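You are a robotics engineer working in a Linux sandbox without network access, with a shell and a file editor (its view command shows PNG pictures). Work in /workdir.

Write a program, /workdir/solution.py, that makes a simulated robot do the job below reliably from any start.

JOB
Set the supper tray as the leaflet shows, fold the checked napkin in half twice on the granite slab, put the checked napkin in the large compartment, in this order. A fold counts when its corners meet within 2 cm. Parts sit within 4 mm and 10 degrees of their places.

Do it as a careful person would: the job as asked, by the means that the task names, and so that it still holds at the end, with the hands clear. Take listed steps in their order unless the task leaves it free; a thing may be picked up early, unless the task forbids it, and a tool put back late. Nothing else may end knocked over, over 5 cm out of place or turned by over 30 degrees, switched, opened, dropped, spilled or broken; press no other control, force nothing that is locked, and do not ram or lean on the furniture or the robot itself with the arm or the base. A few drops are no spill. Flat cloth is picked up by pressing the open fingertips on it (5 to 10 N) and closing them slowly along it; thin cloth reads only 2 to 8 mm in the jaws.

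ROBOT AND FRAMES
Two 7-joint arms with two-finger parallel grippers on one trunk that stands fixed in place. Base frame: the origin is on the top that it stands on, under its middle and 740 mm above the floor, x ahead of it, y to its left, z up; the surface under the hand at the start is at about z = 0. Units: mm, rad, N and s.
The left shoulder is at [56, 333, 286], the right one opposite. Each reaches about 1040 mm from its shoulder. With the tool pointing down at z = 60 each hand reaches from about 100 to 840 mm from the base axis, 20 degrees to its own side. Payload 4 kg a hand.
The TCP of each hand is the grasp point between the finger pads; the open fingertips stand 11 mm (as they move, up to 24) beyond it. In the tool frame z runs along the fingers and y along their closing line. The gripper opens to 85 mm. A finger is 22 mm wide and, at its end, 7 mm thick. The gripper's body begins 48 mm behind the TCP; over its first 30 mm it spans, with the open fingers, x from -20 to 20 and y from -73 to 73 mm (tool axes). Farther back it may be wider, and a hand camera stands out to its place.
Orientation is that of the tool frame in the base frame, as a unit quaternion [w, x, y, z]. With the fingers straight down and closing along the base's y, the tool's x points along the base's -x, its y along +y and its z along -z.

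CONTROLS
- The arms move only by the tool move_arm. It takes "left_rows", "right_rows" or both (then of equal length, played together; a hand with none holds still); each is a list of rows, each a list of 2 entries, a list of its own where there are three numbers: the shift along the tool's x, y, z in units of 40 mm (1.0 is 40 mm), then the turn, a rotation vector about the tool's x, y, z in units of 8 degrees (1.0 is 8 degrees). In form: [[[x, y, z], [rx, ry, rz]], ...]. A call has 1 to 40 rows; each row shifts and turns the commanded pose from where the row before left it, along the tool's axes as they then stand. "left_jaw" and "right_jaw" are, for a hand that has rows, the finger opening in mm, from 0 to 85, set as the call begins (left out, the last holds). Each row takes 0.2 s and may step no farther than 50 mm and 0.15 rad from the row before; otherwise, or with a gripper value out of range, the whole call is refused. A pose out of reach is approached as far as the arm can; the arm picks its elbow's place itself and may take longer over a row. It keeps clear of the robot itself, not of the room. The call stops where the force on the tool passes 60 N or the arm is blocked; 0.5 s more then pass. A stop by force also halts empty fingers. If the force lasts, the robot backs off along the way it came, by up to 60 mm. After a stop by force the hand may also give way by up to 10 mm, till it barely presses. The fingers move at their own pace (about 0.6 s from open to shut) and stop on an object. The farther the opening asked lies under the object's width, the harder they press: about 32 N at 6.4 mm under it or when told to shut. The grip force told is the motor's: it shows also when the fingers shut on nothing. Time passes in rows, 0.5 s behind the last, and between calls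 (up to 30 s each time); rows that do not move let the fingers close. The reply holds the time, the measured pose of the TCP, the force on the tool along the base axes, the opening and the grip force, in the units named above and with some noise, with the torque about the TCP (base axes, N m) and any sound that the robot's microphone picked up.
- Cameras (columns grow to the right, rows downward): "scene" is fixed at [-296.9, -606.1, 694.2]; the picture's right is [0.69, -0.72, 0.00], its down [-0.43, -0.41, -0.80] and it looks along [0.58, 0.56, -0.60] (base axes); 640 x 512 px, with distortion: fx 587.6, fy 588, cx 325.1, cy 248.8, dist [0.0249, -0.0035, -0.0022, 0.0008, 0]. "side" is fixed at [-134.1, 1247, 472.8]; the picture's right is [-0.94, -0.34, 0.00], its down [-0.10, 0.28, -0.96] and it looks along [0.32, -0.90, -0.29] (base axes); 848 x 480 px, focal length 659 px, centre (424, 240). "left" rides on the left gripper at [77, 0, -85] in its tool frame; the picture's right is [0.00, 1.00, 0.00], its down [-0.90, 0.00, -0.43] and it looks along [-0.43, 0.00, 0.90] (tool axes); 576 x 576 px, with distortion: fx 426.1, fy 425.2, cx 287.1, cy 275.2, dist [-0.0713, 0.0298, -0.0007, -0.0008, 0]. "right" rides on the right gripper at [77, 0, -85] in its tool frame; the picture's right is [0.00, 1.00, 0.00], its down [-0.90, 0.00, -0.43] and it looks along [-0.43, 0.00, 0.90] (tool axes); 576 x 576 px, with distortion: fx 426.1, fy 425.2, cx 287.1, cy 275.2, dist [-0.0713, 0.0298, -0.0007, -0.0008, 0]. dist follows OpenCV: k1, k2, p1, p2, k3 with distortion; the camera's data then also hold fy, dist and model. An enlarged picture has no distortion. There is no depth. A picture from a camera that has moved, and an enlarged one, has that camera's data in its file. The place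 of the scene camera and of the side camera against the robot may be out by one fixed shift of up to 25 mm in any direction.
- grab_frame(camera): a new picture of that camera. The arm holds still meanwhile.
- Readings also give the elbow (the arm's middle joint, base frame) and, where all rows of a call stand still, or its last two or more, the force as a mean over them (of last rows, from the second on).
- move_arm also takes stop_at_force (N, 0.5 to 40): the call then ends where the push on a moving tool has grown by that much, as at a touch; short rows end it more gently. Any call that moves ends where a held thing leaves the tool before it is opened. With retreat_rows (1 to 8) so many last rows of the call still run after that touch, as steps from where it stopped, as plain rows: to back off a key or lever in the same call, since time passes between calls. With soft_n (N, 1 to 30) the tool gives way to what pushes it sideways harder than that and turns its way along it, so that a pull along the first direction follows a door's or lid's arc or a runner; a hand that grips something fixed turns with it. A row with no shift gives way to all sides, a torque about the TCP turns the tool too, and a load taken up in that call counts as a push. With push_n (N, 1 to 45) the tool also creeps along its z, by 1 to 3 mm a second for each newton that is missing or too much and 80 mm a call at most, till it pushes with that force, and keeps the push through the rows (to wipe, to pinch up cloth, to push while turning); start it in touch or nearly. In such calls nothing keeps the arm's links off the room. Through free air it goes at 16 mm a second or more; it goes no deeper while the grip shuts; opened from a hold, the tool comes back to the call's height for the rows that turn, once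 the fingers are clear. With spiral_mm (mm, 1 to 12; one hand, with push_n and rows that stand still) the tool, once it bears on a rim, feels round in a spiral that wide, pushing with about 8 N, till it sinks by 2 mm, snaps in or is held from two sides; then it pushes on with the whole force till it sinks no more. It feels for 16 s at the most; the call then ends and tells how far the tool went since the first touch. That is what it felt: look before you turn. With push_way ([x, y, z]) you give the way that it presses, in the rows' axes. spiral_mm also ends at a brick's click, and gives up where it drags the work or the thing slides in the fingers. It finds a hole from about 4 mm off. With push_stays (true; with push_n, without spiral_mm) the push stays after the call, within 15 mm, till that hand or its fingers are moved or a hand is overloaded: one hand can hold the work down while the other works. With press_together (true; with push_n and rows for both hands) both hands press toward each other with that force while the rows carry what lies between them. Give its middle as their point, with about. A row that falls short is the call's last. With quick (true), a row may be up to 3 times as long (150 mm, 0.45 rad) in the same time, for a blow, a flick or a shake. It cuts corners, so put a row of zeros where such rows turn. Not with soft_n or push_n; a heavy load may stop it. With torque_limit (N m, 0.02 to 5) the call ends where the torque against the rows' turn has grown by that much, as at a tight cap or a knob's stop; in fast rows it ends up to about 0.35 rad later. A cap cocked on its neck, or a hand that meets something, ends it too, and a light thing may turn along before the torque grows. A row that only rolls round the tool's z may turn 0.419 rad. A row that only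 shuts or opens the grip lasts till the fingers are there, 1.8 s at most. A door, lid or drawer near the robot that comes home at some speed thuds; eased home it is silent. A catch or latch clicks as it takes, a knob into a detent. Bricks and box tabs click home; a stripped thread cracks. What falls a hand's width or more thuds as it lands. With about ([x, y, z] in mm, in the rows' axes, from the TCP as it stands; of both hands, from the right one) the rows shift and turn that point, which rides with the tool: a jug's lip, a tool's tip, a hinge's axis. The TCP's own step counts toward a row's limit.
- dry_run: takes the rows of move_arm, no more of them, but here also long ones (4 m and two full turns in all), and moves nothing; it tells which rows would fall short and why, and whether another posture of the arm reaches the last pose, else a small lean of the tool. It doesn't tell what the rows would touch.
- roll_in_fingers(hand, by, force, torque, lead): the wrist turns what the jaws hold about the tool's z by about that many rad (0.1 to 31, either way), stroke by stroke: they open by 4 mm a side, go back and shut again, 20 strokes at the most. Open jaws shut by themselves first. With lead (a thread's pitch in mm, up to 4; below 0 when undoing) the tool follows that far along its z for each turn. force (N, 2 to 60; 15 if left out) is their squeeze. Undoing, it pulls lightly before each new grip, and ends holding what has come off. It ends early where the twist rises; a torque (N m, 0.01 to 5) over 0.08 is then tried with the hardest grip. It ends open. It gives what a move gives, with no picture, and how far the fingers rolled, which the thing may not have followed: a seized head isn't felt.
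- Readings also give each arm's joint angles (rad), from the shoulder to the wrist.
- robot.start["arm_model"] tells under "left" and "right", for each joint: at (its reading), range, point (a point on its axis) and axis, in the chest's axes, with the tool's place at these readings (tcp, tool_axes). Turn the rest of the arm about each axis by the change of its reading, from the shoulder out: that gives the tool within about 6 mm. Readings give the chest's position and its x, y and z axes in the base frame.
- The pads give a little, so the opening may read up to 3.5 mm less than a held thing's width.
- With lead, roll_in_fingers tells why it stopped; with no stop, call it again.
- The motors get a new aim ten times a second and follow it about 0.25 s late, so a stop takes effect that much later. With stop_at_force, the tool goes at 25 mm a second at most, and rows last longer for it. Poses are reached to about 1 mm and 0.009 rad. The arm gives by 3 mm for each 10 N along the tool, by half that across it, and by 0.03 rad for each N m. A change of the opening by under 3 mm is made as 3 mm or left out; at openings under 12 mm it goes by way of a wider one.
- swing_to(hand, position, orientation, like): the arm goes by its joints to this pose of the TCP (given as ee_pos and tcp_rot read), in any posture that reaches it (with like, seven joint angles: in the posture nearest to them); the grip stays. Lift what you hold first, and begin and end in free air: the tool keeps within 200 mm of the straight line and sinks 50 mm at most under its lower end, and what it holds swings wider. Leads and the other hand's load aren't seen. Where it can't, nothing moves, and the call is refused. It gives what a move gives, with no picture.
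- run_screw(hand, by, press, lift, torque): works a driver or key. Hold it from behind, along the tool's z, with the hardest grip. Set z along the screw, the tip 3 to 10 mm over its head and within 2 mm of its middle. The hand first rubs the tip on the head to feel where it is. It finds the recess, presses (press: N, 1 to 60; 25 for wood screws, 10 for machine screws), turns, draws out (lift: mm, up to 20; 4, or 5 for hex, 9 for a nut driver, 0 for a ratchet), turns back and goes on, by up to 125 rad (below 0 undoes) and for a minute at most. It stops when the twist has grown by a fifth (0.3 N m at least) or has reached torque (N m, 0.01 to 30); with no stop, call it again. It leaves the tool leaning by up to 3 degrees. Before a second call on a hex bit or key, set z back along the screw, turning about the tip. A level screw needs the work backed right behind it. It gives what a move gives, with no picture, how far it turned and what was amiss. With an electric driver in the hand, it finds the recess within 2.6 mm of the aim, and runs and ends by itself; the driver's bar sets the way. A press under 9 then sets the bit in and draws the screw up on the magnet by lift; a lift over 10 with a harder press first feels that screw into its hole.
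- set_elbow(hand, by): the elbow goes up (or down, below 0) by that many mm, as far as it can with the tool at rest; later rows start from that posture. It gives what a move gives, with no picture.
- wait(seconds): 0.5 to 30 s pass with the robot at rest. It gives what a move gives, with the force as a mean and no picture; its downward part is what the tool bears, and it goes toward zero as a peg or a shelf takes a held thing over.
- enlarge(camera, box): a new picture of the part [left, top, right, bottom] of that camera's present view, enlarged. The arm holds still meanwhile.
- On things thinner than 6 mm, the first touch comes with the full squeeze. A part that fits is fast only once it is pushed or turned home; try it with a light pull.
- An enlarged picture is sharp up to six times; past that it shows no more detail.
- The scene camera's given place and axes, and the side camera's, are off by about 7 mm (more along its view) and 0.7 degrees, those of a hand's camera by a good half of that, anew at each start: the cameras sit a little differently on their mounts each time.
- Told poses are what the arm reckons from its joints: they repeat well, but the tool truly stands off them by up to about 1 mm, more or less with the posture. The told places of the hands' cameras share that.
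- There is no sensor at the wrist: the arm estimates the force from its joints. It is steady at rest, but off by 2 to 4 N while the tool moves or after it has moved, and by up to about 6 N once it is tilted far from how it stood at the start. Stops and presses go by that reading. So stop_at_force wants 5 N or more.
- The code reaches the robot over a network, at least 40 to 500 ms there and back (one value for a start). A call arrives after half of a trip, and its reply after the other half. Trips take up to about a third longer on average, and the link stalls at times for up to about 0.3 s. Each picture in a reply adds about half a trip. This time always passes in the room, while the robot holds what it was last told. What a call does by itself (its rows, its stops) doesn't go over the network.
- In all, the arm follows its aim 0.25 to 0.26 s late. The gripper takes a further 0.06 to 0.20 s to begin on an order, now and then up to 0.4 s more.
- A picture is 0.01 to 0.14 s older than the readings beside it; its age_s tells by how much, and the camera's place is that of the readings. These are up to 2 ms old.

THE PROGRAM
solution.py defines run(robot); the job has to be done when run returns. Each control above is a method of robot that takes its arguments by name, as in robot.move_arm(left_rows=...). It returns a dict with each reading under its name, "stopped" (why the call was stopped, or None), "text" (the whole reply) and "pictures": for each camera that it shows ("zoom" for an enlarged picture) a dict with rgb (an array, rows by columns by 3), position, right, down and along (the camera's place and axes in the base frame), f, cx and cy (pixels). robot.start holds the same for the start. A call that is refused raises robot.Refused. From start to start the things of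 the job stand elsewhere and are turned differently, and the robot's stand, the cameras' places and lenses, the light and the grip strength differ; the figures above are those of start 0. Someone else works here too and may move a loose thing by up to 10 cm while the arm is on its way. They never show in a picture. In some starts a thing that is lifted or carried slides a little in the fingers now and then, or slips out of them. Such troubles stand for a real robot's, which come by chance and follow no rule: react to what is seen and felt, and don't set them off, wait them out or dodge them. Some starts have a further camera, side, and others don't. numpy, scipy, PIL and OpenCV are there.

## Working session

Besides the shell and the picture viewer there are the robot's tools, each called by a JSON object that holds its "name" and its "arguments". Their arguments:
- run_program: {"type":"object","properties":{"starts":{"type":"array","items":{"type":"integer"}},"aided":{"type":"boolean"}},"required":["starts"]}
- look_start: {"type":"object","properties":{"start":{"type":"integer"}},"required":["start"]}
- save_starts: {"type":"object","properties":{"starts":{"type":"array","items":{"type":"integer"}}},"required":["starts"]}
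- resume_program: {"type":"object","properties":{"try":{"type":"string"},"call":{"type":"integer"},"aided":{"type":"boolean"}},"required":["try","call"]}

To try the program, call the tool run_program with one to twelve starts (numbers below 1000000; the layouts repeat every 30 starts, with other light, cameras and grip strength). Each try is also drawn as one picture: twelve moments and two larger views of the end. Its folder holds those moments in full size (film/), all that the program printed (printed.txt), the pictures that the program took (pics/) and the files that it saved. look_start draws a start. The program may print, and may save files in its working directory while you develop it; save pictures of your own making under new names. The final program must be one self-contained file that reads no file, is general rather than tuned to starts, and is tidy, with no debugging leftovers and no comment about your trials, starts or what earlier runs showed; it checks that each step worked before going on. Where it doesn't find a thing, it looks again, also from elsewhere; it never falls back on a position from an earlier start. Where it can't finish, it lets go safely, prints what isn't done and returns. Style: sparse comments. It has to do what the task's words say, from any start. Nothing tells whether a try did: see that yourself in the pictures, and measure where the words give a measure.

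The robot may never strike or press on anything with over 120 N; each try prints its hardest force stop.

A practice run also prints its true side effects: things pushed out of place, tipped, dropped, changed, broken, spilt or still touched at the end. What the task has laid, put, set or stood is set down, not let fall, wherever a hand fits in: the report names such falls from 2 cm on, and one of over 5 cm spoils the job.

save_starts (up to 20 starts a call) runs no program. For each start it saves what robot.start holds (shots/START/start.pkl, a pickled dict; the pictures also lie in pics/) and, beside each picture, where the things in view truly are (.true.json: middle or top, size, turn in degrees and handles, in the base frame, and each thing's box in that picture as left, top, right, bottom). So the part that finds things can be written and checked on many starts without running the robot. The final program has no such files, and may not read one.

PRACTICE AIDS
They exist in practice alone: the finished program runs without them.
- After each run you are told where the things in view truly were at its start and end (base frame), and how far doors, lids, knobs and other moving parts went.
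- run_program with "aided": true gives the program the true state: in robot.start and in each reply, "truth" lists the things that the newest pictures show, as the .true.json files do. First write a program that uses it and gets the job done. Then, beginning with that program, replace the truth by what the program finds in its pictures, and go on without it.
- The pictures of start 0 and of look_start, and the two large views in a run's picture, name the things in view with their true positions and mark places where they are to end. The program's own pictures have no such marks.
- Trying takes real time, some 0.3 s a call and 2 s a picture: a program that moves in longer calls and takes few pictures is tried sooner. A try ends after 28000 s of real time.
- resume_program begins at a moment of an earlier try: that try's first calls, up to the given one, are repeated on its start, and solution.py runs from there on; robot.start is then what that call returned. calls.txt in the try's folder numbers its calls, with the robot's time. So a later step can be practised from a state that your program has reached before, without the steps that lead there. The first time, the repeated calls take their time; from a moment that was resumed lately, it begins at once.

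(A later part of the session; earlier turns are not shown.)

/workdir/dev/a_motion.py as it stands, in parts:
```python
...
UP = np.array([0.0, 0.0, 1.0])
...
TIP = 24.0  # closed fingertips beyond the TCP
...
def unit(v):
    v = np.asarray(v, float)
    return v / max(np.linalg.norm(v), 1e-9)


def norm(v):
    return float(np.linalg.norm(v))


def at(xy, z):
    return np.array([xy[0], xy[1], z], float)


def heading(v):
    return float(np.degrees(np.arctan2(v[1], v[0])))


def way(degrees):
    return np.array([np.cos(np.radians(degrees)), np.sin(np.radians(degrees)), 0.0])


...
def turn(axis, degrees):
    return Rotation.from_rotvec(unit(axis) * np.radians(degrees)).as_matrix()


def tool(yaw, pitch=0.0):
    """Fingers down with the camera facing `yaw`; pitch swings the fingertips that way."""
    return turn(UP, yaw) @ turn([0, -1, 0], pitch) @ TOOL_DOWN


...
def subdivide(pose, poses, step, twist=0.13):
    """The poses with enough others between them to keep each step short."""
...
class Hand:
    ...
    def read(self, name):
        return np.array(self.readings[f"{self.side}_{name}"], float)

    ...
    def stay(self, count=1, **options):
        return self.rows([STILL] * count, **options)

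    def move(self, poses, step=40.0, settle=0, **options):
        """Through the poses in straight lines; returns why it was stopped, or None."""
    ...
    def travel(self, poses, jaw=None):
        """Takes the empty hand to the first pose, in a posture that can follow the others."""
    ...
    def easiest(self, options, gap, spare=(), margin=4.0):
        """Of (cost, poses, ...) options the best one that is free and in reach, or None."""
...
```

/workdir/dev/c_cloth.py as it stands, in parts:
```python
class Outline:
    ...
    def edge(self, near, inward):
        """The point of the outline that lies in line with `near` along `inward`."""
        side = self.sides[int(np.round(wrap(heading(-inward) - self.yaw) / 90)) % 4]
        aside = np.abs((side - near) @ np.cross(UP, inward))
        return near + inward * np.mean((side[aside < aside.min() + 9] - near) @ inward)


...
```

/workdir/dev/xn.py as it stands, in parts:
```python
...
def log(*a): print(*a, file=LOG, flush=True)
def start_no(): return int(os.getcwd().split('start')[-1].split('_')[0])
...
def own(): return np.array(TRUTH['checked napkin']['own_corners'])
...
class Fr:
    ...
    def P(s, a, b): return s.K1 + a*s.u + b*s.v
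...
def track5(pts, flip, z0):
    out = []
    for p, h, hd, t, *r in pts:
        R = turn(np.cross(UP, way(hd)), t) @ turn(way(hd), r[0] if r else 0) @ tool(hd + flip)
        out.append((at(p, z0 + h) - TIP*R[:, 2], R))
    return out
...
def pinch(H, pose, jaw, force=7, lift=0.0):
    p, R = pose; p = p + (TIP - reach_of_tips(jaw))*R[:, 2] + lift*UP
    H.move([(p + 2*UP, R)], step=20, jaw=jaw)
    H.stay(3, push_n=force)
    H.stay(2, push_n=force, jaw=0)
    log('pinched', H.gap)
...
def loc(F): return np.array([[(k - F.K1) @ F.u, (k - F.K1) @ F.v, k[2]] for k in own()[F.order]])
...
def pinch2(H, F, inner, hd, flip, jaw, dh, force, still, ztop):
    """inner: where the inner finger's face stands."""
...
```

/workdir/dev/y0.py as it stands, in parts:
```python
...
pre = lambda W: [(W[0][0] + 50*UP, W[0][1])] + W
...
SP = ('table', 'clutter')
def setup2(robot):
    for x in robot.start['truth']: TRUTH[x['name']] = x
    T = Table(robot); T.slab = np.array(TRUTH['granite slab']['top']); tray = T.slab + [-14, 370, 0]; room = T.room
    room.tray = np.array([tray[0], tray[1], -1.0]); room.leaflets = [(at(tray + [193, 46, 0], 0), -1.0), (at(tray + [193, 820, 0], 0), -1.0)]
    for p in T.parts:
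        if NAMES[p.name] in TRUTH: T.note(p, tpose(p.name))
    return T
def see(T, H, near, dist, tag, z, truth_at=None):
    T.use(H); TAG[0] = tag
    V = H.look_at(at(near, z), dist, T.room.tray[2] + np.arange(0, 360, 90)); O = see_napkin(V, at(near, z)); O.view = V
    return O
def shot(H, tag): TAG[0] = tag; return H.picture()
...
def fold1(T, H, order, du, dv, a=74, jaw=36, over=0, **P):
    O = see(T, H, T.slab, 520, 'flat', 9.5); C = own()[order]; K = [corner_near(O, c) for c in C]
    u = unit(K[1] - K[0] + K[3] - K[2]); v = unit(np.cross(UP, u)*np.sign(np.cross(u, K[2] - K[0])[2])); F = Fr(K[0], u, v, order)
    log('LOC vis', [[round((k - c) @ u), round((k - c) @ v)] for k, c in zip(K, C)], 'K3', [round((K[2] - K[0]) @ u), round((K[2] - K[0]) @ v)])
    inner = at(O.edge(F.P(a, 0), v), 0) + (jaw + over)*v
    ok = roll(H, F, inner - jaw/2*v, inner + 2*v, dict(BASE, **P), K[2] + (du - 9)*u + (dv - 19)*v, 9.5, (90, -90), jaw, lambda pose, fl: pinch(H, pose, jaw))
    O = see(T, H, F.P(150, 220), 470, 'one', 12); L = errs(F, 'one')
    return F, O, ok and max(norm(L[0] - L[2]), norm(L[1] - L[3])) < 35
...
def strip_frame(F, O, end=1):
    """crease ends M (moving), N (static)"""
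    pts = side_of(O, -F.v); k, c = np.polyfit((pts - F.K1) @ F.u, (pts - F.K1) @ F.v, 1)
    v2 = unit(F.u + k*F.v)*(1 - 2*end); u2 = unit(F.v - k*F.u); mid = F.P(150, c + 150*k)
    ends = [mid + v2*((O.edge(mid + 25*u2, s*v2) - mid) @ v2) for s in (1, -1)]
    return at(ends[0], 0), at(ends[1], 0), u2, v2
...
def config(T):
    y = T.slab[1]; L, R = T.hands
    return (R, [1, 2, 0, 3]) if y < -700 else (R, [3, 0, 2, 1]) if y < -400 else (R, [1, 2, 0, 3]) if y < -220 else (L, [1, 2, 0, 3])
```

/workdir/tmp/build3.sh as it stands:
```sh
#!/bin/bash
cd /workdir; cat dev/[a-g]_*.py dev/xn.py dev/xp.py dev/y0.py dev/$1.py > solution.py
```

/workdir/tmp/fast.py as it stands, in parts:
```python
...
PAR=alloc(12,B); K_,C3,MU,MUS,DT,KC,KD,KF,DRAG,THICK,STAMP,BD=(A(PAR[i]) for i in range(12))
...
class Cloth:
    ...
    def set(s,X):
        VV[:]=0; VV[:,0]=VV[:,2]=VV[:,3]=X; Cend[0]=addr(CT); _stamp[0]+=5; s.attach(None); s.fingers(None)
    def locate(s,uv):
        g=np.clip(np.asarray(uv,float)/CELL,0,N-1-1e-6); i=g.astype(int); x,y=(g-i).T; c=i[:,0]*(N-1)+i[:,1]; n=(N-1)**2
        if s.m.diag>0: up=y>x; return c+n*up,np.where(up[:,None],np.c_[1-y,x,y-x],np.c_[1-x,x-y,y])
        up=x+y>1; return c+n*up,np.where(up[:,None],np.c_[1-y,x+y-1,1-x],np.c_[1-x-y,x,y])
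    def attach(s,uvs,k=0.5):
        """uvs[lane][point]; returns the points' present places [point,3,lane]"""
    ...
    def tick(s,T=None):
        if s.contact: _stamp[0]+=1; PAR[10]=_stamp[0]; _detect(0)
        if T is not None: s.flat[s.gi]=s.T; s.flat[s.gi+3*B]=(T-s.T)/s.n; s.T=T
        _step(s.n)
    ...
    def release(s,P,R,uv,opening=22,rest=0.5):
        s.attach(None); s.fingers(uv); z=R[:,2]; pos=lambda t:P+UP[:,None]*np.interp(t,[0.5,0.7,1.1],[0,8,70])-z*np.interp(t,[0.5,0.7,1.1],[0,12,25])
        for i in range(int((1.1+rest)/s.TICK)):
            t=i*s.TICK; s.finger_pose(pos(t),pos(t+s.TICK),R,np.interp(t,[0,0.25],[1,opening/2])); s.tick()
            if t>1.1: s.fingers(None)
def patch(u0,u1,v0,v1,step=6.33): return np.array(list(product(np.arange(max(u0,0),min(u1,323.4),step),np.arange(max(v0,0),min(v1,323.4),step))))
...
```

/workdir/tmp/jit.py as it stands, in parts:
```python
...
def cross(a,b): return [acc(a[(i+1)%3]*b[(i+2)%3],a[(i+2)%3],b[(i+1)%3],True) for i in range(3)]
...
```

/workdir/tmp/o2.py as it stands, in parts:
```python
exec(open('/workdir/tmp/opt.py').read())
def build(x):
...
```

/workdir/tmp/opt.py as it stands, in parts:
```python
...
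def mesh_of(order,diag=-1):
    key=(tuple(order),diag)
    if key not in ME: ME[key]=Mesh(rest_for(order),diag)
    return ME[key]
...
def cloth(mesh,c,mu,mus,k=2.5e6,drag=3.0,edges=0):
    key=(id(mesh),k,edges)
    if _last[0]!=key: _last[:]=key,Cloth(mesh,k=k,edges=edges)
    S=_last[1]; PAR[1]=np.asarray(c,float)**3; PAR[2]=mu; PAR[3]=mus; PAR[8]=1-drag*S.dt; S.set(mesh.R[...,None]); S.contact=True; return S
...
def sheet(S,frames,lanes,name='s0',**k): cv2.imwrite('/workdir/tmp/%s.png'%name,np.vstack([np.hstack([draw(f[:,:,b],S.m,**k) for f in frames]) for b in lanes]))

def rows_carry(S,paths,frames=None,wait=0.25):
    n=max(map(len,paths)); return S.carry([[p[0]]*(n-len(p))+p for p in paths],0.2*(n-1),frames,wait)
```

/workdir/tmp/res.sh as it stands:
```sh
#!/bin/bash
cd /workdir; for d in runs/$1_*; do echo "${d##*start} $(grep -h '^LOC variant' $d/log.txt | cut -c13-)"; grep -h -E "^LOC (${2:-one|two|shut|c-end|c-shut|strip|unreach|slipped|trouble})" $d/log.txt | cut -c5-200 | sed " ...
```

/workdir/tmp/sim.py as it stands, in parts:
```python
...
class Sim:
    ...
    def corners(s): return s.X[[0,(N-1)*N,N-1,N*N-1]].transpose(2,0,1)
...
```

```bash
cd /workdir; sed -i 's/(du - 9)\*u + (dv - 19)\*v/(du - 13)*u + (dv - 21)*v/' dev/y0.py; cat > dev/y2.py <<'EOF'
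GV = [(30, 40, 4, 2, 0, 7), (30, 40, 3, 0, 'S', 7), (30, 44, -4, 3.5, 0, 7), (35, 70, 8, 0, 'S', 7), (30, 40, -4, 3, 'S', 10), (30, 56, 4, 2, 'S', 10),
      (130, 44, 2, 0, 'S', 7), (30, 50, -6, 5, 1, 10), (45, 50, 16, 0, 'S', 10), (30, 36, 3, 1.5, 'S', 4), (80, 44, 4, 2, 'S', 7), (30, 80, 10, 0, 0, 10)]
def tilted(H, inner, hd, flip, jaw, dh, force, z):
    t = -np.degrees(np.arcsin(dh/jaw)); pinch(H, track5([(inner - jaw/2*way(hd), -dh/2, hd, t)], flip, z)[0], jaw, force)
def run(robot):
    T = setup2(robot); H, order = config(T); i = (start_no()//30) % 12; log('LOC variant', i)
    F, O, ok = fold1(T, H, order, -1, -8)
    if not ok: return
    for n in range(8):
        k = (i + 5*n) % 12; a, jaw, over, dh, still, force = GV[k]; end = (n + 1) % 2
        M, N, u2, v2 = strip_frame(F, O, end); G = Fr(M + 158*u2, -u2, v2, [F.order[j] for j in ((1, 0, 3, 2) if end else (0, 1, 2, 3))]); G.K1 = at(own()[G.order[2]], 0)
        inner = at(O.edge(G.P(a, 0), v2), 0) + (jaw + over)*v2; L0 = loc(G)
        b = H.easiest([(0, pre(track5([(inner - jaw/2*v2, 0, heading(v2), 0)], f, 12)), f) for f in (90, -90)], jaw, spare=SP)
        if b is None: log('LOC unreachable'); continue
        H.travel(b[1], jaw=jaw)
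        if still == 'S': tilted(H, inner, heading(v2), b[2], jaw, dh, force, 12)
        else: pinch2(H, G, inner, heading(v2), b[2], jaw, dh, force, still, 12)
        gap = H.gap; L1 = loc(G); p, R = H.pose; H.move([(p + 40*UP + 12*v2, R)], step=20); shot(H, 'lift'); L2 = loc(G); gap2 = H.gap
        back = v2*(0 if still == 1 else jaw/2); H.move([(p + 3*UP, R)], step=20); H.stay(1, jaw=jaw); H.move([(p + 60*UP, R)], step=25)
        O = see(T, H, F.P(150, 220), 470, 'one', 12); L3 = loc(G); d = lambda L: (L[0] - L[2])[:2].round().astype(int).tolist()
        log('LOC try', k, GV[k], 'n', n, 'gap', gap, gap2, 'z', L2[[0, 2], 2], 'pair', d(L0), d(L3), 'slide', round(L1[3, 1] - L0[3, 1]))
EOF
bash tmp/build3.sh y2; cat tmp/r1.txt tmp/r2.txt
```

```text
0 10s loss 38.5 best 17.5 sigma 0.93 ok 0.03
0 10s loss 24.6 best 9.4 sigma 0.93 ok 0.16
```

{"name": "run_program", "arguments": {"starts": [5883,5913,5943,5973,6003,6033], "aided": true}}

```text
start 5883: the program ran to its end; ended at 241 s after 123 calls; force stops 0; side effects: none; picture: runs/031_start5883/film.png
truly, at the start (base frame, mm): soup cup middle [98.0, -72.0, 34.0], turned -141.0 degrees; soup cup cover middle [260.0, -11.0, 17.0], turned -125.0 degrees; salt pot middle [429.0, 120.0, 27.0], turned 133.0 degrees; pepper pot middle [475.0, 150.0, 27.0], turned -144.0 degrees; relish dish middle [401.0, -43.0, 16.0], turned -117.0 degrees; beech soup spoon middle [228.0, 78.0, 7.0], turned -80.0 degrees; checked napkin middle [371.0, -594.0, 8.0], its own corners [[209.0, -422.0, 9.0], [202.0, -746.0, 9.0], [525.0, -759.0, 9.0], [532.0, -436.0, 9.0]], 100% lying open; granite slab top [371.0, -593.0, 8.0], turned -91.0 degrees; large compartment top [301.0, -192.0, 6.0], turned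 -91.0 degrees; supper tray middle [357.0, -223.0, 9.0], turned -91.0 degrees; leaflet middle [646.0, -178.0, 133.0], turned -91.0 degrees; empanada middle [422.0, 271.0, 23.0], turned -88.0 degrees; empanada middle [340.0, 272.0, 23.0], turned -97.0 degrees
truly, at the end (base frame, mm): soup cup middle [98.0, -72.0, 34.0], turned -141.0 degrees; soup cup cover middle [260.0, -11.0, 17.0], turned -125.0 degrees; salt pot middle [429.0, 120.0, 27.0], turned 133.0 degrees; pepper pot middle [475.0, 150.0, 27.0], turned -144.0 degrees; relish dish middle [401.0, -43.0, 16.0], turned -117.0 degrees; beech soup spoon middle [228.0, 78.0, 7.0], turned -80.0 degrees; checked napkin middle [396.0, -680.0, 12.0], its own corners [[244.0, -771.0, 9.0], [243.0, -756.0, 9.0], [532.0, -730.0, 17.0], [530.0, -746.0, 15.0]], 48% lying open; granite slab top [371.0, -593.0, 8.0], turned -91.0 degrees; large compartment top [301.0, -192.0, 6.0], turned -91.0 degrees
truly, parts that move: white pizza box left back ear turns from 90 (shut) to 0 (open) degrees: 0 at the start, 0 to 0 on the way, 0 at the end

start 5913: the program ran to its end; ended at 238 s after 121 calls; force stops 0; side effects: none; picture: runs/031_start5913/film.png
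truly, at the start (base frame, mm): soup cup middle [98.0, -72.0, 34.0], turned -141.0 degrees; soup cup cover middle [260.0, -11.0, 17.0], turned -125.0 degrees; salt pot middle [429.0, 120.0, 27.0], turned 133.0 degrees; pepper pot middle [475.0, 150.0, 27.0], turned -144.0 degrees; relish dish middle [401.0, -43.0, 16.0], turned -117.0 degrees; beech soup spoon middle [228.0, 78.0, 7.0], turned -80.0 degrees; checked napkin middle [371.0, -594.0, 8.0], its own corners [[209.0, -422.0, 9.0], [202.0, -746.0, 9.0], [525.0, -759.0, 9.0], [532.0, -436.0, 9.0]], 100% lying open; granite slab top [371.0, -593.0, 8.0], turned -91.0 degrees; large compartment top [301.0, -192.0, 6.0], turned -91.0 degrees; supper tray middle [357.0, -223.0, 9.0], turned -91.0 degrees; leaflet middle [646.0, -178.0, 133.0], turned -91.0 degrees; empanada middle [422.0, 271.0, 23.0], turned -88.0 degrees; empanada middle [340.0, 272.0, 23.0], turned -97.0 degrees; walnut board middle [340.0, 272.0, 6.0], turned -91.0 degrees; empanada middle [258.0, 273.0, 23.0], turned -86.0 degrees
truly, at the end (base frame, mm): soup cup middle [98.0, -72.0, 34.0], turned -141.0 degrees; soup cup cover middle [260.0, -11.0, 17.0], turned -125.0 degrees; salt pot middle [429.0, 120.0, 27.0], turned 133.0 degrees; pepper pot middle [475.0, 150.0, 27.0], turned -144.0 degrees; relish dish middle [401.0, -43.0, 16.0], turned -117.0 degrees; beech soup spoon middle [228.0, 78.0, 7.0], turned -80.0 degrees; checked napkin middle [368.0, -672.0, 14.0], its own corners [[238.0, -746.0, 9.0], [293.0, -737.0, 16.0], [510.0, -738.0, 22.0], [511.0, -747.0, 24.0]], 44% lying open; granite slab top [371.0, -593.0, 8.0], turned -91.0 degrees; large compartment top [301.0, -192.0, 6.0], turned -91.0 degrees

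start 5943: the program ran to its end; ended at 244 s after 131 calls; force stops 0; side effects: none; picture: runs/031_start5943/film.png
truly, at the start (base frame, mm): soup cup middle [98.0, -72.0, 34.0], turned -141.0 degrees; soup cup cover middle [260.0, -11.0, 17.0], turned -125.0 degrees; salt pot middle [429.0, 120.0, 27.0], turned 133.0 degrees; pepper pot middle [475.0, 150.0, 27.0], turned -144.0 degrees; relish dish middle [401.0, -43.0, 16.0], turned -117.0 degrees; beech soup spoon middle [228.0, 78.0, 7.0], turned -80.0 degrees; checked napkin middle [371.0, -594.0, 8.0], its own corners [[209.0, -422.0, 9.0], [202.0, -746.0, 9.0], [525.0, -759.0, 9.0], [532.0, -436.0, 9.0]], 100% lying open; granite slab top [371.0, -593.0, 8.0], turned -91.0 degrees; large compartment top [301.0, -192.0, 6.0], turned -91.0 degrees; leaflet middle [646.0, -178.0, 133.0], turned -91.0 degrees; supper tray middle [357.0, -223.0, 9.0], turned -91.0 degrees; empanada middle [422.0, 271.0, 23.0], turned -88.0 degrees
truly, at the end (base frame, mm): soup cup middle [98.0, -72.0, 34.0], turned -141.0 degrees; soup cup cover middle [260.0, -11.0, 17.0], turned -125.0 degrees; salt pot middle [429.0, 120.0, 27.0], turned 133.0 degrees; pepper pot middle [475.0, 150.0, 27.0], turned -144.0 degrees; relish dish middle [401.0, -43.0, 16.0], turned -117.0 degrees; beech soup spoon middle [228.0, 78.0, 7.0], turned -80.0 degrees; checked napkin middle [388.0, -676.0, 13.0], its own corners [[246.0, -771.0, 11.0], [252.0, -770.0, 9.0], [474.0, -741.0, 9.0], [494.0, -725.0, 9.0]], 45% lying open; granite slab top [371.0, -593.0, 8.0], turned -91.0 degrees; large compartment top [301.0, -192.0, 6.0], turned -91.0 degrees
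truly, parts that move: white pizza box back wall turns from 90 (shut) to 0 (open) degrees: -0 at the start, -0 to -0 on the way, -0 at the end; white pizza box lid turns from 90 (shut) to 0 (open) degrees: 0 at the start, 0 to 0 on the way, 0 at the end; white pizza box left side turns from 90 (shut) to 0 (open) degrees: 0 at the start, 0 to 0 on the way, 0 at the end; white pizza box lid flap turns from 90 (shut) to 0 (open) degrees: 0 at the start, 0 to 0 on the way, 0 at the end; white pizza box right lid wing turns from 90 (shut) to 0 (open) degrees: 0 at the start, 0 to 0 on the way, 0 at the end; white pizza box front wall turns from 90 (shut) to 0 (open) degrees: -0 at the start, -0 to -0 on the way, -0 at the end

start 5973: the program ran to its end; ended at 248 s after 118 calls; force stops 0; side effects: none; picture: runs/031_start5973/film.png
truly, at the start (base frame, mm): soup cup middle [98.0, -72.0, 34.0], turned -141.0 degrees; soup cup cover middle [260.0, -11.0, 17.0], turned -125.0 degrees; salt pot middle [429.0, 120.0, 27.0], turned 133.0 degrees; pepper pot middle [475.0, 150.0, 27.0], turned -144.0 degrees; relish dish middle [401.0, -43.0, 16.0], turned -117.0 degrees; beech soup spoon middle [228.0, 78.0, 7.0], turned -80.0 degrees; checked napkin middle [371.0, -594.0, 8.0], its own corners [[209.0, -422.0, 9.0], [202.0, -746.0, 9.0], [525.0, -759.0, 9.0], [532.0, -436.0, 9.0]], 100% lying open; granite slab top [371.0, -593.0, 8.0], turned -91.0 degrees; large compartment top [301.0, -192.0, 6.0], turned -91.0 degrees; leaflet middle [646.0, -178.0, 133.0], turned -91.0 degrees; supper tray middle [357.0, -223.0, 9.0], turned -91.0 degrees
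truly, at the end (base frame, mm): soup cup middle [98.0, -72.0, 34.0], turned -141.0 degrees; soup cup cover middle [260.0, -11.0, 17.0], turned -125.0 degrees; salt pot middle [429.0, 120.0, 27.0], turned 133.0 degrees; pepper pot middle [475.0, 150.0, 27.0], turned -144.0 degrees; relish dish middle [401.0, -43.0, 16.0], turned -117.0 degrees; beech soup spoon middle [228.0, 78.0, 7.0], turned -80.0 degrees; checked napkin middle [384.0, -667.0, 13.0], its own corners [[236.0, -738.0, 12.0], [282.0, -714.0, 9.0], [500.0, -731.0, 9.0], [530.0, -738.0, 9.0]], 46% lying open; granite slab top [371.0, -593.0, 8.0], turned -91.0 degrees; large compartment top [301.0, -192.0, 6.0], turned -91.0 degrees; white pizza box left back ear middle [241.0, 707.0, 2.0], turned to 0.0 degrees (shut 90.0, open 0.0)
truly, parts that move: white pizza box back wall turns from 90 (shut) to 0 (open) degrees: -0 at the start, -0 to -0 on the way, -0 at the end; white pizza box left back ear turns from 90 (shut) to 0 (open) degrees: 0 at the start, 0 to 0 on the way, 0 at the end; white pizza box lid turns from 90 (shut) to 0 (open) degrees: 0 at the start, 0 to 0 on the way, 0 at the end; white pizza box left lid wing turns from 90 (shut) to 0 (open) degrees: 0 at the start, 0 to 0 on the way, 0 at the end; white pizza box left side turns from 90 (shut) to 0 (open) degrees: 0 at the start, 0 to 0 on the way, 0 at the end

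start 6003: the program ran to its end; ended at 65 s after 25 calls; force stops 0; side effects: none; picture: runs/031_start6003/film.png
truly, at the start (base frame, mm): soup cup middle [98.0, -72.0, 34.0], turned -141.0 degrees; soup cup cover middle [260.0, -11.0, 17.0], turned -125.0 degrees; salt pot middle [429.0, 120.0, 27.0], turned 133.0 degrees; pepper pot middle [475.0, 150.0, 27.0], turned -144.0 degrees; relish dish middle [401.0, -43.0, 16.0], turned -117.0 degrees; beech soup spoon middle [228.0, 78.0, 7.0], turned -80.0 degrees; checked napkin middle [371.0, -594.0, 8.0], its own corners [[209.0, -422.0, 9.0], [202.0, -746.0, 9.0], [525.0, -759.0, 9.0], [532.0, -436.0, 9.0]], 100% lying open; granite slab top [371.0, -593.0, 8.0], turned -91.0 degrees; large compartment top [301.0, -192.0, 6.0], turned -91.0 degrees; supper tray middle [357.0, -223.0, 9.0], turned -91.0 degrees; leaflet middle [646.0, -178.0, 133.0], turned -91.0 degrees; empanada middle [422.0, 271.0, 23.0], turned -88.0 degrees; empanada middle [340.0, 272.0, 23.0], turned -97.0 degrees; walnut board middle [340.0, 272.0, 6.0], turned -91.0 degrees; empanada middle [258.0, 273.0, 23.0], turned -86.0 degrees
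truly, at the end (base frame, mm): soup cup middle [98.0, -72.0, 34.0], turned -141.0 degrees; soup cup cover middle [260.0, -11.0, 17.0], turned -125.0 degrees; salt pot middle [429.0, 120.0, 27.0], turned 133.0 degrees; pepper pot middle [475.0, 150.0, 27.0], turned -144.0 degrees; relish dish middle [401.0, -43.0, 16.0], turned -117.0 degrees; beech soup spoon middle [228.0, 78.0, 7.0], turned -80.0 degrees; checked napkin middle [391.0, -658.0, 13.0], its own corners [[231.0, -628.0, 9.0], [222.0, -736.0, 9.0], [544.0, -756.0, 9.0], [488.0, -641.0, 11.0]], 53% lying open; granite slab top [371.0, -593.0, 8.0], turned -91.0 degrees; large compartment top [301.0, -192.0, 6.0], turned -91.0 degrees

start 6033: the program ran to its end; ended at 239 s after 123 calls; force stops 0; side effects: none; picture: runs/031_start6033/film.png
truly, at the start (base frame, mm): soup cup middle [98.0, -72.0, 34.0], turned -141.0 degrees; soup cup cover middle [260.0, -11.0, 17.0], turned -125.0 degrees; salt pot middle [429.0, 120.0, 27.0], turned 133.0 degrees; pepper pot middle [475.0, 150.0, 27.0], turned -144.0 degrees; relish dish middle [401.0, -43.0, 16.0], turned -117.0 degrees; beech soup spoon middle [228.0, 78.0, 7.0], turned -80.0 degrees; checked napkin middle [371.0, -594.0, 8.0], its own corners [[209.0, -422.0, 9.0], [202.0, -746.0, 9.0], [525.0, -759.0, 9.0], [532.0, -436.0, 9.0]], 100% lying open; granite slab top [371.0, -593.0, 8.0], turned -91.0 degrees; large compartment top [301.0, -192.0, 6.0], turned -91.0 degrees; supper tray middle [357.0, -223.0, 9.0], turned -91.0 degrees; leaflet middle [646.0, -178.0, 133.0], turned -91.0 degrees; empanada middle [422.0, 271.0, 23.0], turned -88.0 degrees; empanada middle [340.0, 272.0, 23.0], turned -97.0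 degrees; walnut board middle [340.0, 272.0, 6.0], turned -91.0 degrees; empanada middle [258.0, 273.0, 23.0], turned -86.0 degrees
truly, at the end (base frame, mm): soup cup middle [98.0, -72.0, 34.0], turned -141.0 degrees; soup cup cover middle [260.0, -11.0, 17.0], turned -125.0 degrees; salt pot middle [429.0, 120.0, 27.0], turned 133.0 degrees; pepper pot middle [475.0, 150.0, 27.0], turned -144.0 degrees; relish dish middle [401.0, -43.0, 16.0], turned -117.0 degrees; beech soup spoon middle [228.0, 78.0, 7.0], turned -80.0 degrees; checked napkin middle [381.0, -665.0, 14.0], its own corners [[244.0, -748.0, 9.0], [247.0, -741.0, 9.0], [488.0, -735.0, 9.0], [520.0, -731.0, 9.0]], 44% lying open; granite slab top [371.0, -593.0, 8.0], turned -91.0 degrees; large compartment top [301.0, -192.0, 6.0], turned -91.0 degrees
truly, parts that move: white pizza box left back ear turns from 90 (shut) to 0 (open) degrees: 0 at the start, 0 to 0 on the way, 0 at the end
```

```bash
cd /workdir; cat tmp/r1.txt tmp/r2.txt; bash tmp/res.sh 031 one | grep -o 'top.*sp'; grep -h '^LOC try' runs/031_*/log.txt | sort -n -k3 -s| sed "s/, /,/g;s/LOC try //"
```

```text
0 10s loss 38.5 best 17.5 sigma 0.93 ok 0.03
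10 100s loss 38.3 best 21.8 sigma 1.08 ok 0.03
20 221s loss 28.8 best 17.9 sigma 1.15 ok 0.05
30 331s loss 19.6 best 10.4 sigma 0.96 ok 0.27
40 445s loss 22.8 best 14.0 sigma 1.01 ok 0.23
50 558s loss 24.3 best 13.5 sigma 1.10 ok 0.09
60 662s loss 21.0 best 14.1 sigma 0.96 ok 0.14
70 772s loss 24.3 best 14.1 sigma 0.88 ok 0.17
80 865s loss 18.9 best 9.3 sigma 0.76 ok 0.30
0 10s loss 24.6 best 9.4 sigma 0.93 ok 0.16
10 104s loss 17.3 best 8.7 sigma 1.13 ok 0.56
20 219s loss 22.3 best 13.2 sigma 1.05 ok 0.14
30 311s loss 16.1 best 10.0 sigma 0.78 ok 0.45
40 397s loss 16.6 best 7.3 sigma 0.73 ok 0.38
50 488s loss 14.8 best 8.4 sigma 0.69 ok 0.36
60 579s loss 18.3 best 9.2 sigma 0.65 ok 0.27
70 669s loss 18.0 best 8.1 sigma 0.55 ok 0.38
80 751s loss 15.1 best 7.8 sigma 0.55 ok 0.41
90 825s loss 14.0 best 6.9 sigma 0.50 ok 0.52
100 899s loss 14.2 best 7.5 sigma 0.49 ok 0.45
top 26 [-1,-13] [-16,18] sp
top 26 [0,-11] [-15,19] sp
top 27 [2,-15] [-14,14] sp
top 26 [5,-10] [-11,13] sp
top 36 [61,-113] [-5,-108] sp
top 27 [2,-13] [-13,16] sp
0 (30,40,4,2,0,7) n 4 gap 2.0 2.0 z [54.  9.] pair [-28,3] [-15,2] slide -4
0 (30,40,4,2,0,7) n 6 gap 0.0 0.0 z [11.  9.] pair [5,-11] [0,-6] slide 1
0 (30,40,4,2,0,7) n 1 gap 0.0 0.0 z [12.  9.] pair [10,4] [9,-3] slide 1
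0 (30,40,4,2,0,7) n 3 gap 0.0 0.0 z [14.  9.] pair [12,7] [8,7] slide 0
1 (30,40,3,0,'S',7) n 4 gap 2.8 2.8 z [67. 30.] pair [-18,-4] [-5,-15] slide -4
1 (30,40,3,0,'S',7) n 6 gap 4.1 3.6 z [63. 41.] pair [-36,-17] [-26,-36] slide 0
2 (30,44,-4,3.5,0,7) n 2 gap 1.5 1.5 z [47.  9.] pair [-25,8] [-27,10] slide -1
2 (30,44,-4,3.5,0,7) n 4 gap 2.0 2.0 z [63.  9.] pair [5,2] [5,-10] slide 0
2 (30,44,-4,3.5,0,7) n 1 gap 0.8 0.4 z [47.  9.] pair [13,1] [12,8] slide 0
3 (35,70,8,0,'S',7) n 7 gap 7.3 2.9 z [75. 60.] pair [-6,32] [-16,3] slide -21
3 (35,70,8,0,'S',7) n 2 gap 3.1 3.1 z [63. 32.] pair [-11,8] [-19,-1] slide -29
3 (35,70,8,0,'S',7) n 4 gap 4.4 4.4 z [54. 29.] pair [-18,11] [-30,-22] slide -22
3 (35,70,8,0,'S',7) n 6 gap 4.8 2.8 z [48. 45.] pair [-7,-1] [-9,-3] slide -4
4 (30,40,-4,3,'S',10) n 0 gap 1.5 1.1 z [25.  9.] pair [-20,14] [-11,7] slide -6
4 (30,40,-4,3,'S',10) n 7 gap 2.0 2.0 z [58. 41.] pair [-9,13] [-9,-1] slide -12
4 (30,40,-4,3,'S',10) n 2 gap 10.8 1.5 z [55.  9.] pair [-5,6] [2,6] slide 4
5 (30,56,4,2,'S',10) n 5 gap 11.2 10.8 z [46.  9.] pair [-3,25] [-5,31] slide -10
5 (30,56,4,2,'S',10) n 0 gap 2.0 2.0 z [50.  9.] pair [-20,13] [-10,2] slide -4
5 (30,56,4,2,'S',10) n 7 gap 9.7 9.2 z [36. 30.] pair [13,-15] [15,-21] slide -24
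5 (30,56,4,2,'S',10) n 2 gap 10.4 10.0 z [47. 25.] pair [-12,4] [-19,12] slide -7
5 (30,56,4,2,'S',10) n 4 gap 3.2 3.2 z [63. 29.] pair [-11,5] [-6,-1] slide 4
6 (130,44,2,0,'S',7) n 5 gap 2.0 2.0 z [9. 9.] pair [-7,-8] [-2,-2] slide -6
6 (130,44,2,0,'S',7) n 0 gap 2.0 2.0 z [10.  9.] pair [-15,13] [-4,5] slide -13
6 (130,44,2,0,'S',7) n 7 gap 2.0 2.0 z [9. 9.] pair [-6,-30] [-4,-30] slide -12
7 (30,50,-6,5,1,10) n 3 gap 5.3 2.0 z [48.  9.] pair [5,9] [14,14] slide 2
7 (30,50,-6,5,1,10) n 5 gap 7.3 5.3 z [41. 21.] pair [18,-37] [12,-12] slide 0
7 (30,50,-6,5,1,10) n 0 gap 0.9 0.3 z [25.  9.] pair [-13,10] [-11,5] slide 11
7 (30,50,-6,5,1,10) n 2 gap 8.8 1.5 z [49.  9.] pair [-15,7] [-11,4] slide 8
8 (45,50,16,0,'S',10) n 3 gap 2.8 2.8 z [48. 29.] pair [-9,6] [-3,-7] slide 5
8 (45,50,16,0,'S',10) n 5 gap 2.4 2.4 z [34.  9.] pair [5,3] [-8,-28] slide 0
8 (45,50,16,0,'S',10) n 7 gap 3.2 2.8 z [40.  9.] pair [3,13] [4,-32] slide 15
9 (30,36,3,1.5,'S',4) n 1 gap 2.0 2.0 z [52.  9.] pair [10,2] [12,8] slide 0
9 (30,36,3,1.5,'S',4) n 3 gap 6.4 3.5 z [33. 14.] pair [7,0] [17,-38] slide -7
9 (30,36,3,1.5,'S',4) n 0 gap 0.0 0.0 z [9. 9.] pair [-16,12] [-15,8] slide 0
10 (80,44,4,2,'S',7) n 6 gap 7.3 2.0 z [11.  9.] pair [-21,8] [-13,-1] slide -4
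10 (80,44,4,2,'S',7) n 1 gap 2.5 2.5 z [40. 14.] pair [7,3] [-7,3] slide -2
10 (80,44,4,2,'S',7) n 3 gap 1.5 1.5 z [51.  9.] pair [6,2] [12,-7] slide 0
10 (80,44,4,2,'S',7) n 5 gap 0.0 0.0 z [14.  9.] pair [8,6] [9,7] slide 0
11 (30,80,10,0,0,10) n 6 gap 8.1 7.3 z [36. 45.] pair [-4,-14] [-10,-32] slide -20
11 (30,80,10,0,0,10) n 1 gap 5.5 2.9 z [31. 28.] pair [15,1] [14,2] slide -38
```

```bash
cd /workdir; cat >> tmp/opt.py <<'EOF'
def folded(S,shift=0.0,skew=0.0,ticks=90):
    """a once-folded state: the part v<161 lies on top"""
    R=S.m.R; mid=(R[N-1,1]+R[-1,1]+R[0,1]+R[(N-1)*N,1])/4; X=np.zeros((NV,3,B),f32)
    for b,(sh,sk) in enumerate(zip(np.broadcast_to(shift,B),np.broadcast_to(skew,B))):
        e0=unit(R[(N-1)*N]-R[0]+R[-1]-R[N-1]); e0=turn(UP,sk)@e0; n=np.cross(UP,e0); o=np.array([158,mid+sh/2,0]); a,s=(R-o)@e0,(R-o)@n; r=5.0; h=np.pi*r/2
        th=np.clip((h-s)/r,0,np.pi); y=np.where(s>h,s,np.where(s<-h,-s,h-r*np.sin(th))); z=r*(1-np.cos(th)); X[:,:,b]=o+a[:,None]*e0+y[:,None]*n+z[:,None]*UP
    S.set(X); d=PAR[8].copy(); PAR[8]=1-40*S.dt
    for _ in range(ticks): S.tick()
    PAR[8]=d
DENSE=patch(0,324,0,324,323.3/80)
def dense(S): t,w=S.locate(DENSE); return np.einsum('nk,nkcb->ncb',w.astype(f32),S.X[S.m.tris[t]])
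def material(S,D,b,xy,region):
    """the material point of a layer that lies at xy, carried on past the edges"""
    k=np.flatnonzero(region(DENSE)); d=np.linalg.norm(D[k,:2,b]-xy[:2],axis=1); k=k[np.argsort(d)[:40]]; A_=np.c_[D[k,:2,b]-xy[:2],np.ones(len(k))]
    return np.linalg.lstsq(A_,DENSE[k],rcond=None)[0][2]
TOP,BOT=(lambda uv:uv[:,1]<150),(lambda uv:uv[:,1]>175)
def ridge(S,centres,heads,jaws,layers=(TOP,BOT),hw=10,kg=.2,count=7,grip=38):
    """closes on the layers between two fingers; returns the fingertip pose's place"""
    D=dense(S); s=np.linspace(-1,1,count); uvs=[]; Y=[];Xs=[];off=[]; ax=np.array([[way(h+90),way(h)] for h in heads]); nl=len(layers)
    for b in range(B):
        uv=[];y=[];x=[];o=[]
        for j,reg_ in enumerate(layers):
            for q in (-hw,hw):
                e=[material(S,D,b,centres[b]+q*ax[b,0]+k*jaws[b]/2*ax[b,1],reg_) for k in(-1,1)]; line=e[0]+(e[1]-e[0])*np.linspace(0,1,200)[:,None]; ins=np.flatnonzero(((line>-.5)&(line<323.8)).all(1))
                lo,hi=(ins[[0,-1]] if len(ins) else (0,199)); t=np.linspace(lo,hi,count)/199; m=jaws[b]*(hi-lo)/199; uv+=list(e[0]+(e[1]-e[0])*t[:,None]); y+=list(s*m/2); x+=[q]*count; o+=[(m/2,0.75*(2*(nl-j)-1),1.5*(nl-1-j))]*count
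        uvs.append(np.array(uv)); Y.append(y); Xs.append(x); off.append(o)
    X0=S.attach(uvs,kg); Y,Xs=np.array(Y).T,np.array(Xs).T; half,gap,z0=np.array(off).T; C=np.array(centres).T; ex,ey=ax[:,0].T,ax[:,1].T; n=int(0.8/S.TICK)
    flat=C+Xs[:,None]*ex+Y[:,None]*ey; flat[:,2]=z0
    for i in range(n+15):
        t=min(1,(i+1)/n); cb=1-t*(1-gap/half); T=C+Xs[:,None]*ex+(np.sign(Y)*np.minimum(np.abs(Y)*cb+t*gap*(1-np.abs(Y)/half),np.abs(Y)))[:,None]*ey; T[:,2]=z0+(half-np.abs(Y))*np.sqrt(1-cb**2)*0.97
        S.tick((T+(X0-flat)*(1-t)).astype(f32))
    return C
def tips_at(g,head,W,step=25,flip=-90):
    """W rows: ahead (along head), left, z, yaw, tilt (, pitch)"""
    P=[]
    for a,l,z,y,t,*r in W: hd=head+y; R=turn(np.cross(UP,way(hd)),t)@turn(way(hd),r[0] if r else 0)@tool(hd+flip); P.append((g+a*way(head)+l*way(head+90)+z*UP-TIP*R[:,2],R))
    return [(p+TIP*r[:,2],r) for p,r in [P[0]]+subdivide(P[0],P[1:],step)]
def spread(K): return np.linalg.norm(K[:,:,None,:2]-K[:,None,:,:2],axis=-1).max((1,2))
EOF
cat > tmp/s3.py <<'EOF'
exec(open('/workdir/tmp/opt.py').read())
combos=list(product((14,18),(50,84),(200,222,245,268)))
S=cloth(mesh_of([1,2,0,3]),[c[0] for c in combos],.4,.85,2e6,3,edges=1); PAR[9]=1.5; t=time.time(); folded(S); fr=[S.X.copy()]; print(S.corners()[0])
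g=ridge(S,[np.array([160,c[2]+8.,0]) for c in combos],[0]*16,[c[1] for c in combos]); fr.append(S.X.copy()); f2=[]
W=[(0,0,0,0,0),(0,0,160,0,0),(20,0,150,0,10),(120,0,60,0,25),(150,0,20,0,25),(160,0,8,0,20)]
P,R=rows_carry(S,[tips_at(g[:,b],0,W,30) for b in range(16)],f2); S.release(P,R,np.vstack([patch(110,210,20,130,10),patch(110,210,190,310,10)]),40); K=S.corners()
for b,c in enumerate(combos): print(c,(K[b]-K[b,3])[:3,:2].round().tolist(),int(spread(K)[b]))
sheet(S,[fr[1],f2[1],f2[3],f2[6],f2[9],S.X],(4,5,6,14),centre=(190,240,40),span=380); print(time.time()-t)
EOF
sleep 120; cat tmp/r1.txt tmp/r2.txt | grep -A3 '^1[1-9][0-9]'; N=22 OMP_NUM_THREADS=1 python tmp/s3.py
```

```text
110 972s loss 8.6 best 7.1 sigma 0.48 ok 0.83
120 1047s loss 15.4 best 7.5 sigma 0.60 ok 0.42
[[ -1.  322.7   1.5]
 [322.6 327.5   1.4]
 [ -6.9 322.1   0. ]
 [316.1 323.7   0. ]]
(14, 50, 200) [[4.0, 65.0], [97.0, 48.0], [-29.0, 66.0]] 126
(14, 50, 222) [[-16.0, 39.0], [7.0, 39.0], [-30.0, 40.0]] 50
(14, 50, 245) [[-44.0, 11.0], [19.0, 6.0], [-53.0, 5.0]] 71
(14, 50, 268) [[0.0, 18.0], [44.0, -5.0], [-15.0, 14.0]] 61
(14, 84, 200) [[-29.0, -25.0], [-12.0, -3.0], [-43.0, -42.0]] 60
(14, 84, 222) [[-18.0, 24.0], [13.0, 18.0], [-18.0, 35.0]] 39
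(14, 84, 245) [[-47.0, 69.0], [54.0, 69.0], [-27.0, 86.0]] 101
(14, 84, 268) [[-9.0, 14.0], [4.0, -6.0], [-8.0, 30.0]] 38
(18, 50, 200) [[-16.0, 40.0], [35.0, 10.0], [-38.0, 11.0]] 73
(18, 50, 222) [[16.0, 18.0], [2.0, 12.0], [4.0, 14.0]] 24
(18, 50, 245) [[7.0, 20.0], [3.0, 12.0], [-2.0, 19.0]] 20
(18, 50, 268) [[2.0, 35.0], [-0.0, 11.0], [-15.0, 23.0]] 35
(18, 84, 200) [[2.0, 38.0], [-1.0, -7.0], [-18.0, 15.0]] 45
(18, 84, 222) [[9.0, 30.0], [1.0, 13.0], [-8.0, 19.0]] 30
(18, 84, 245) [[-7.0, 18.0], [5.0, 13.0], [-15.0, 16.0]] 22
(18, 84, 268) [[2.0, 30.0], [-4.0, 3.0], [-13.0, 22.0]] 29
11.996634483337402
```

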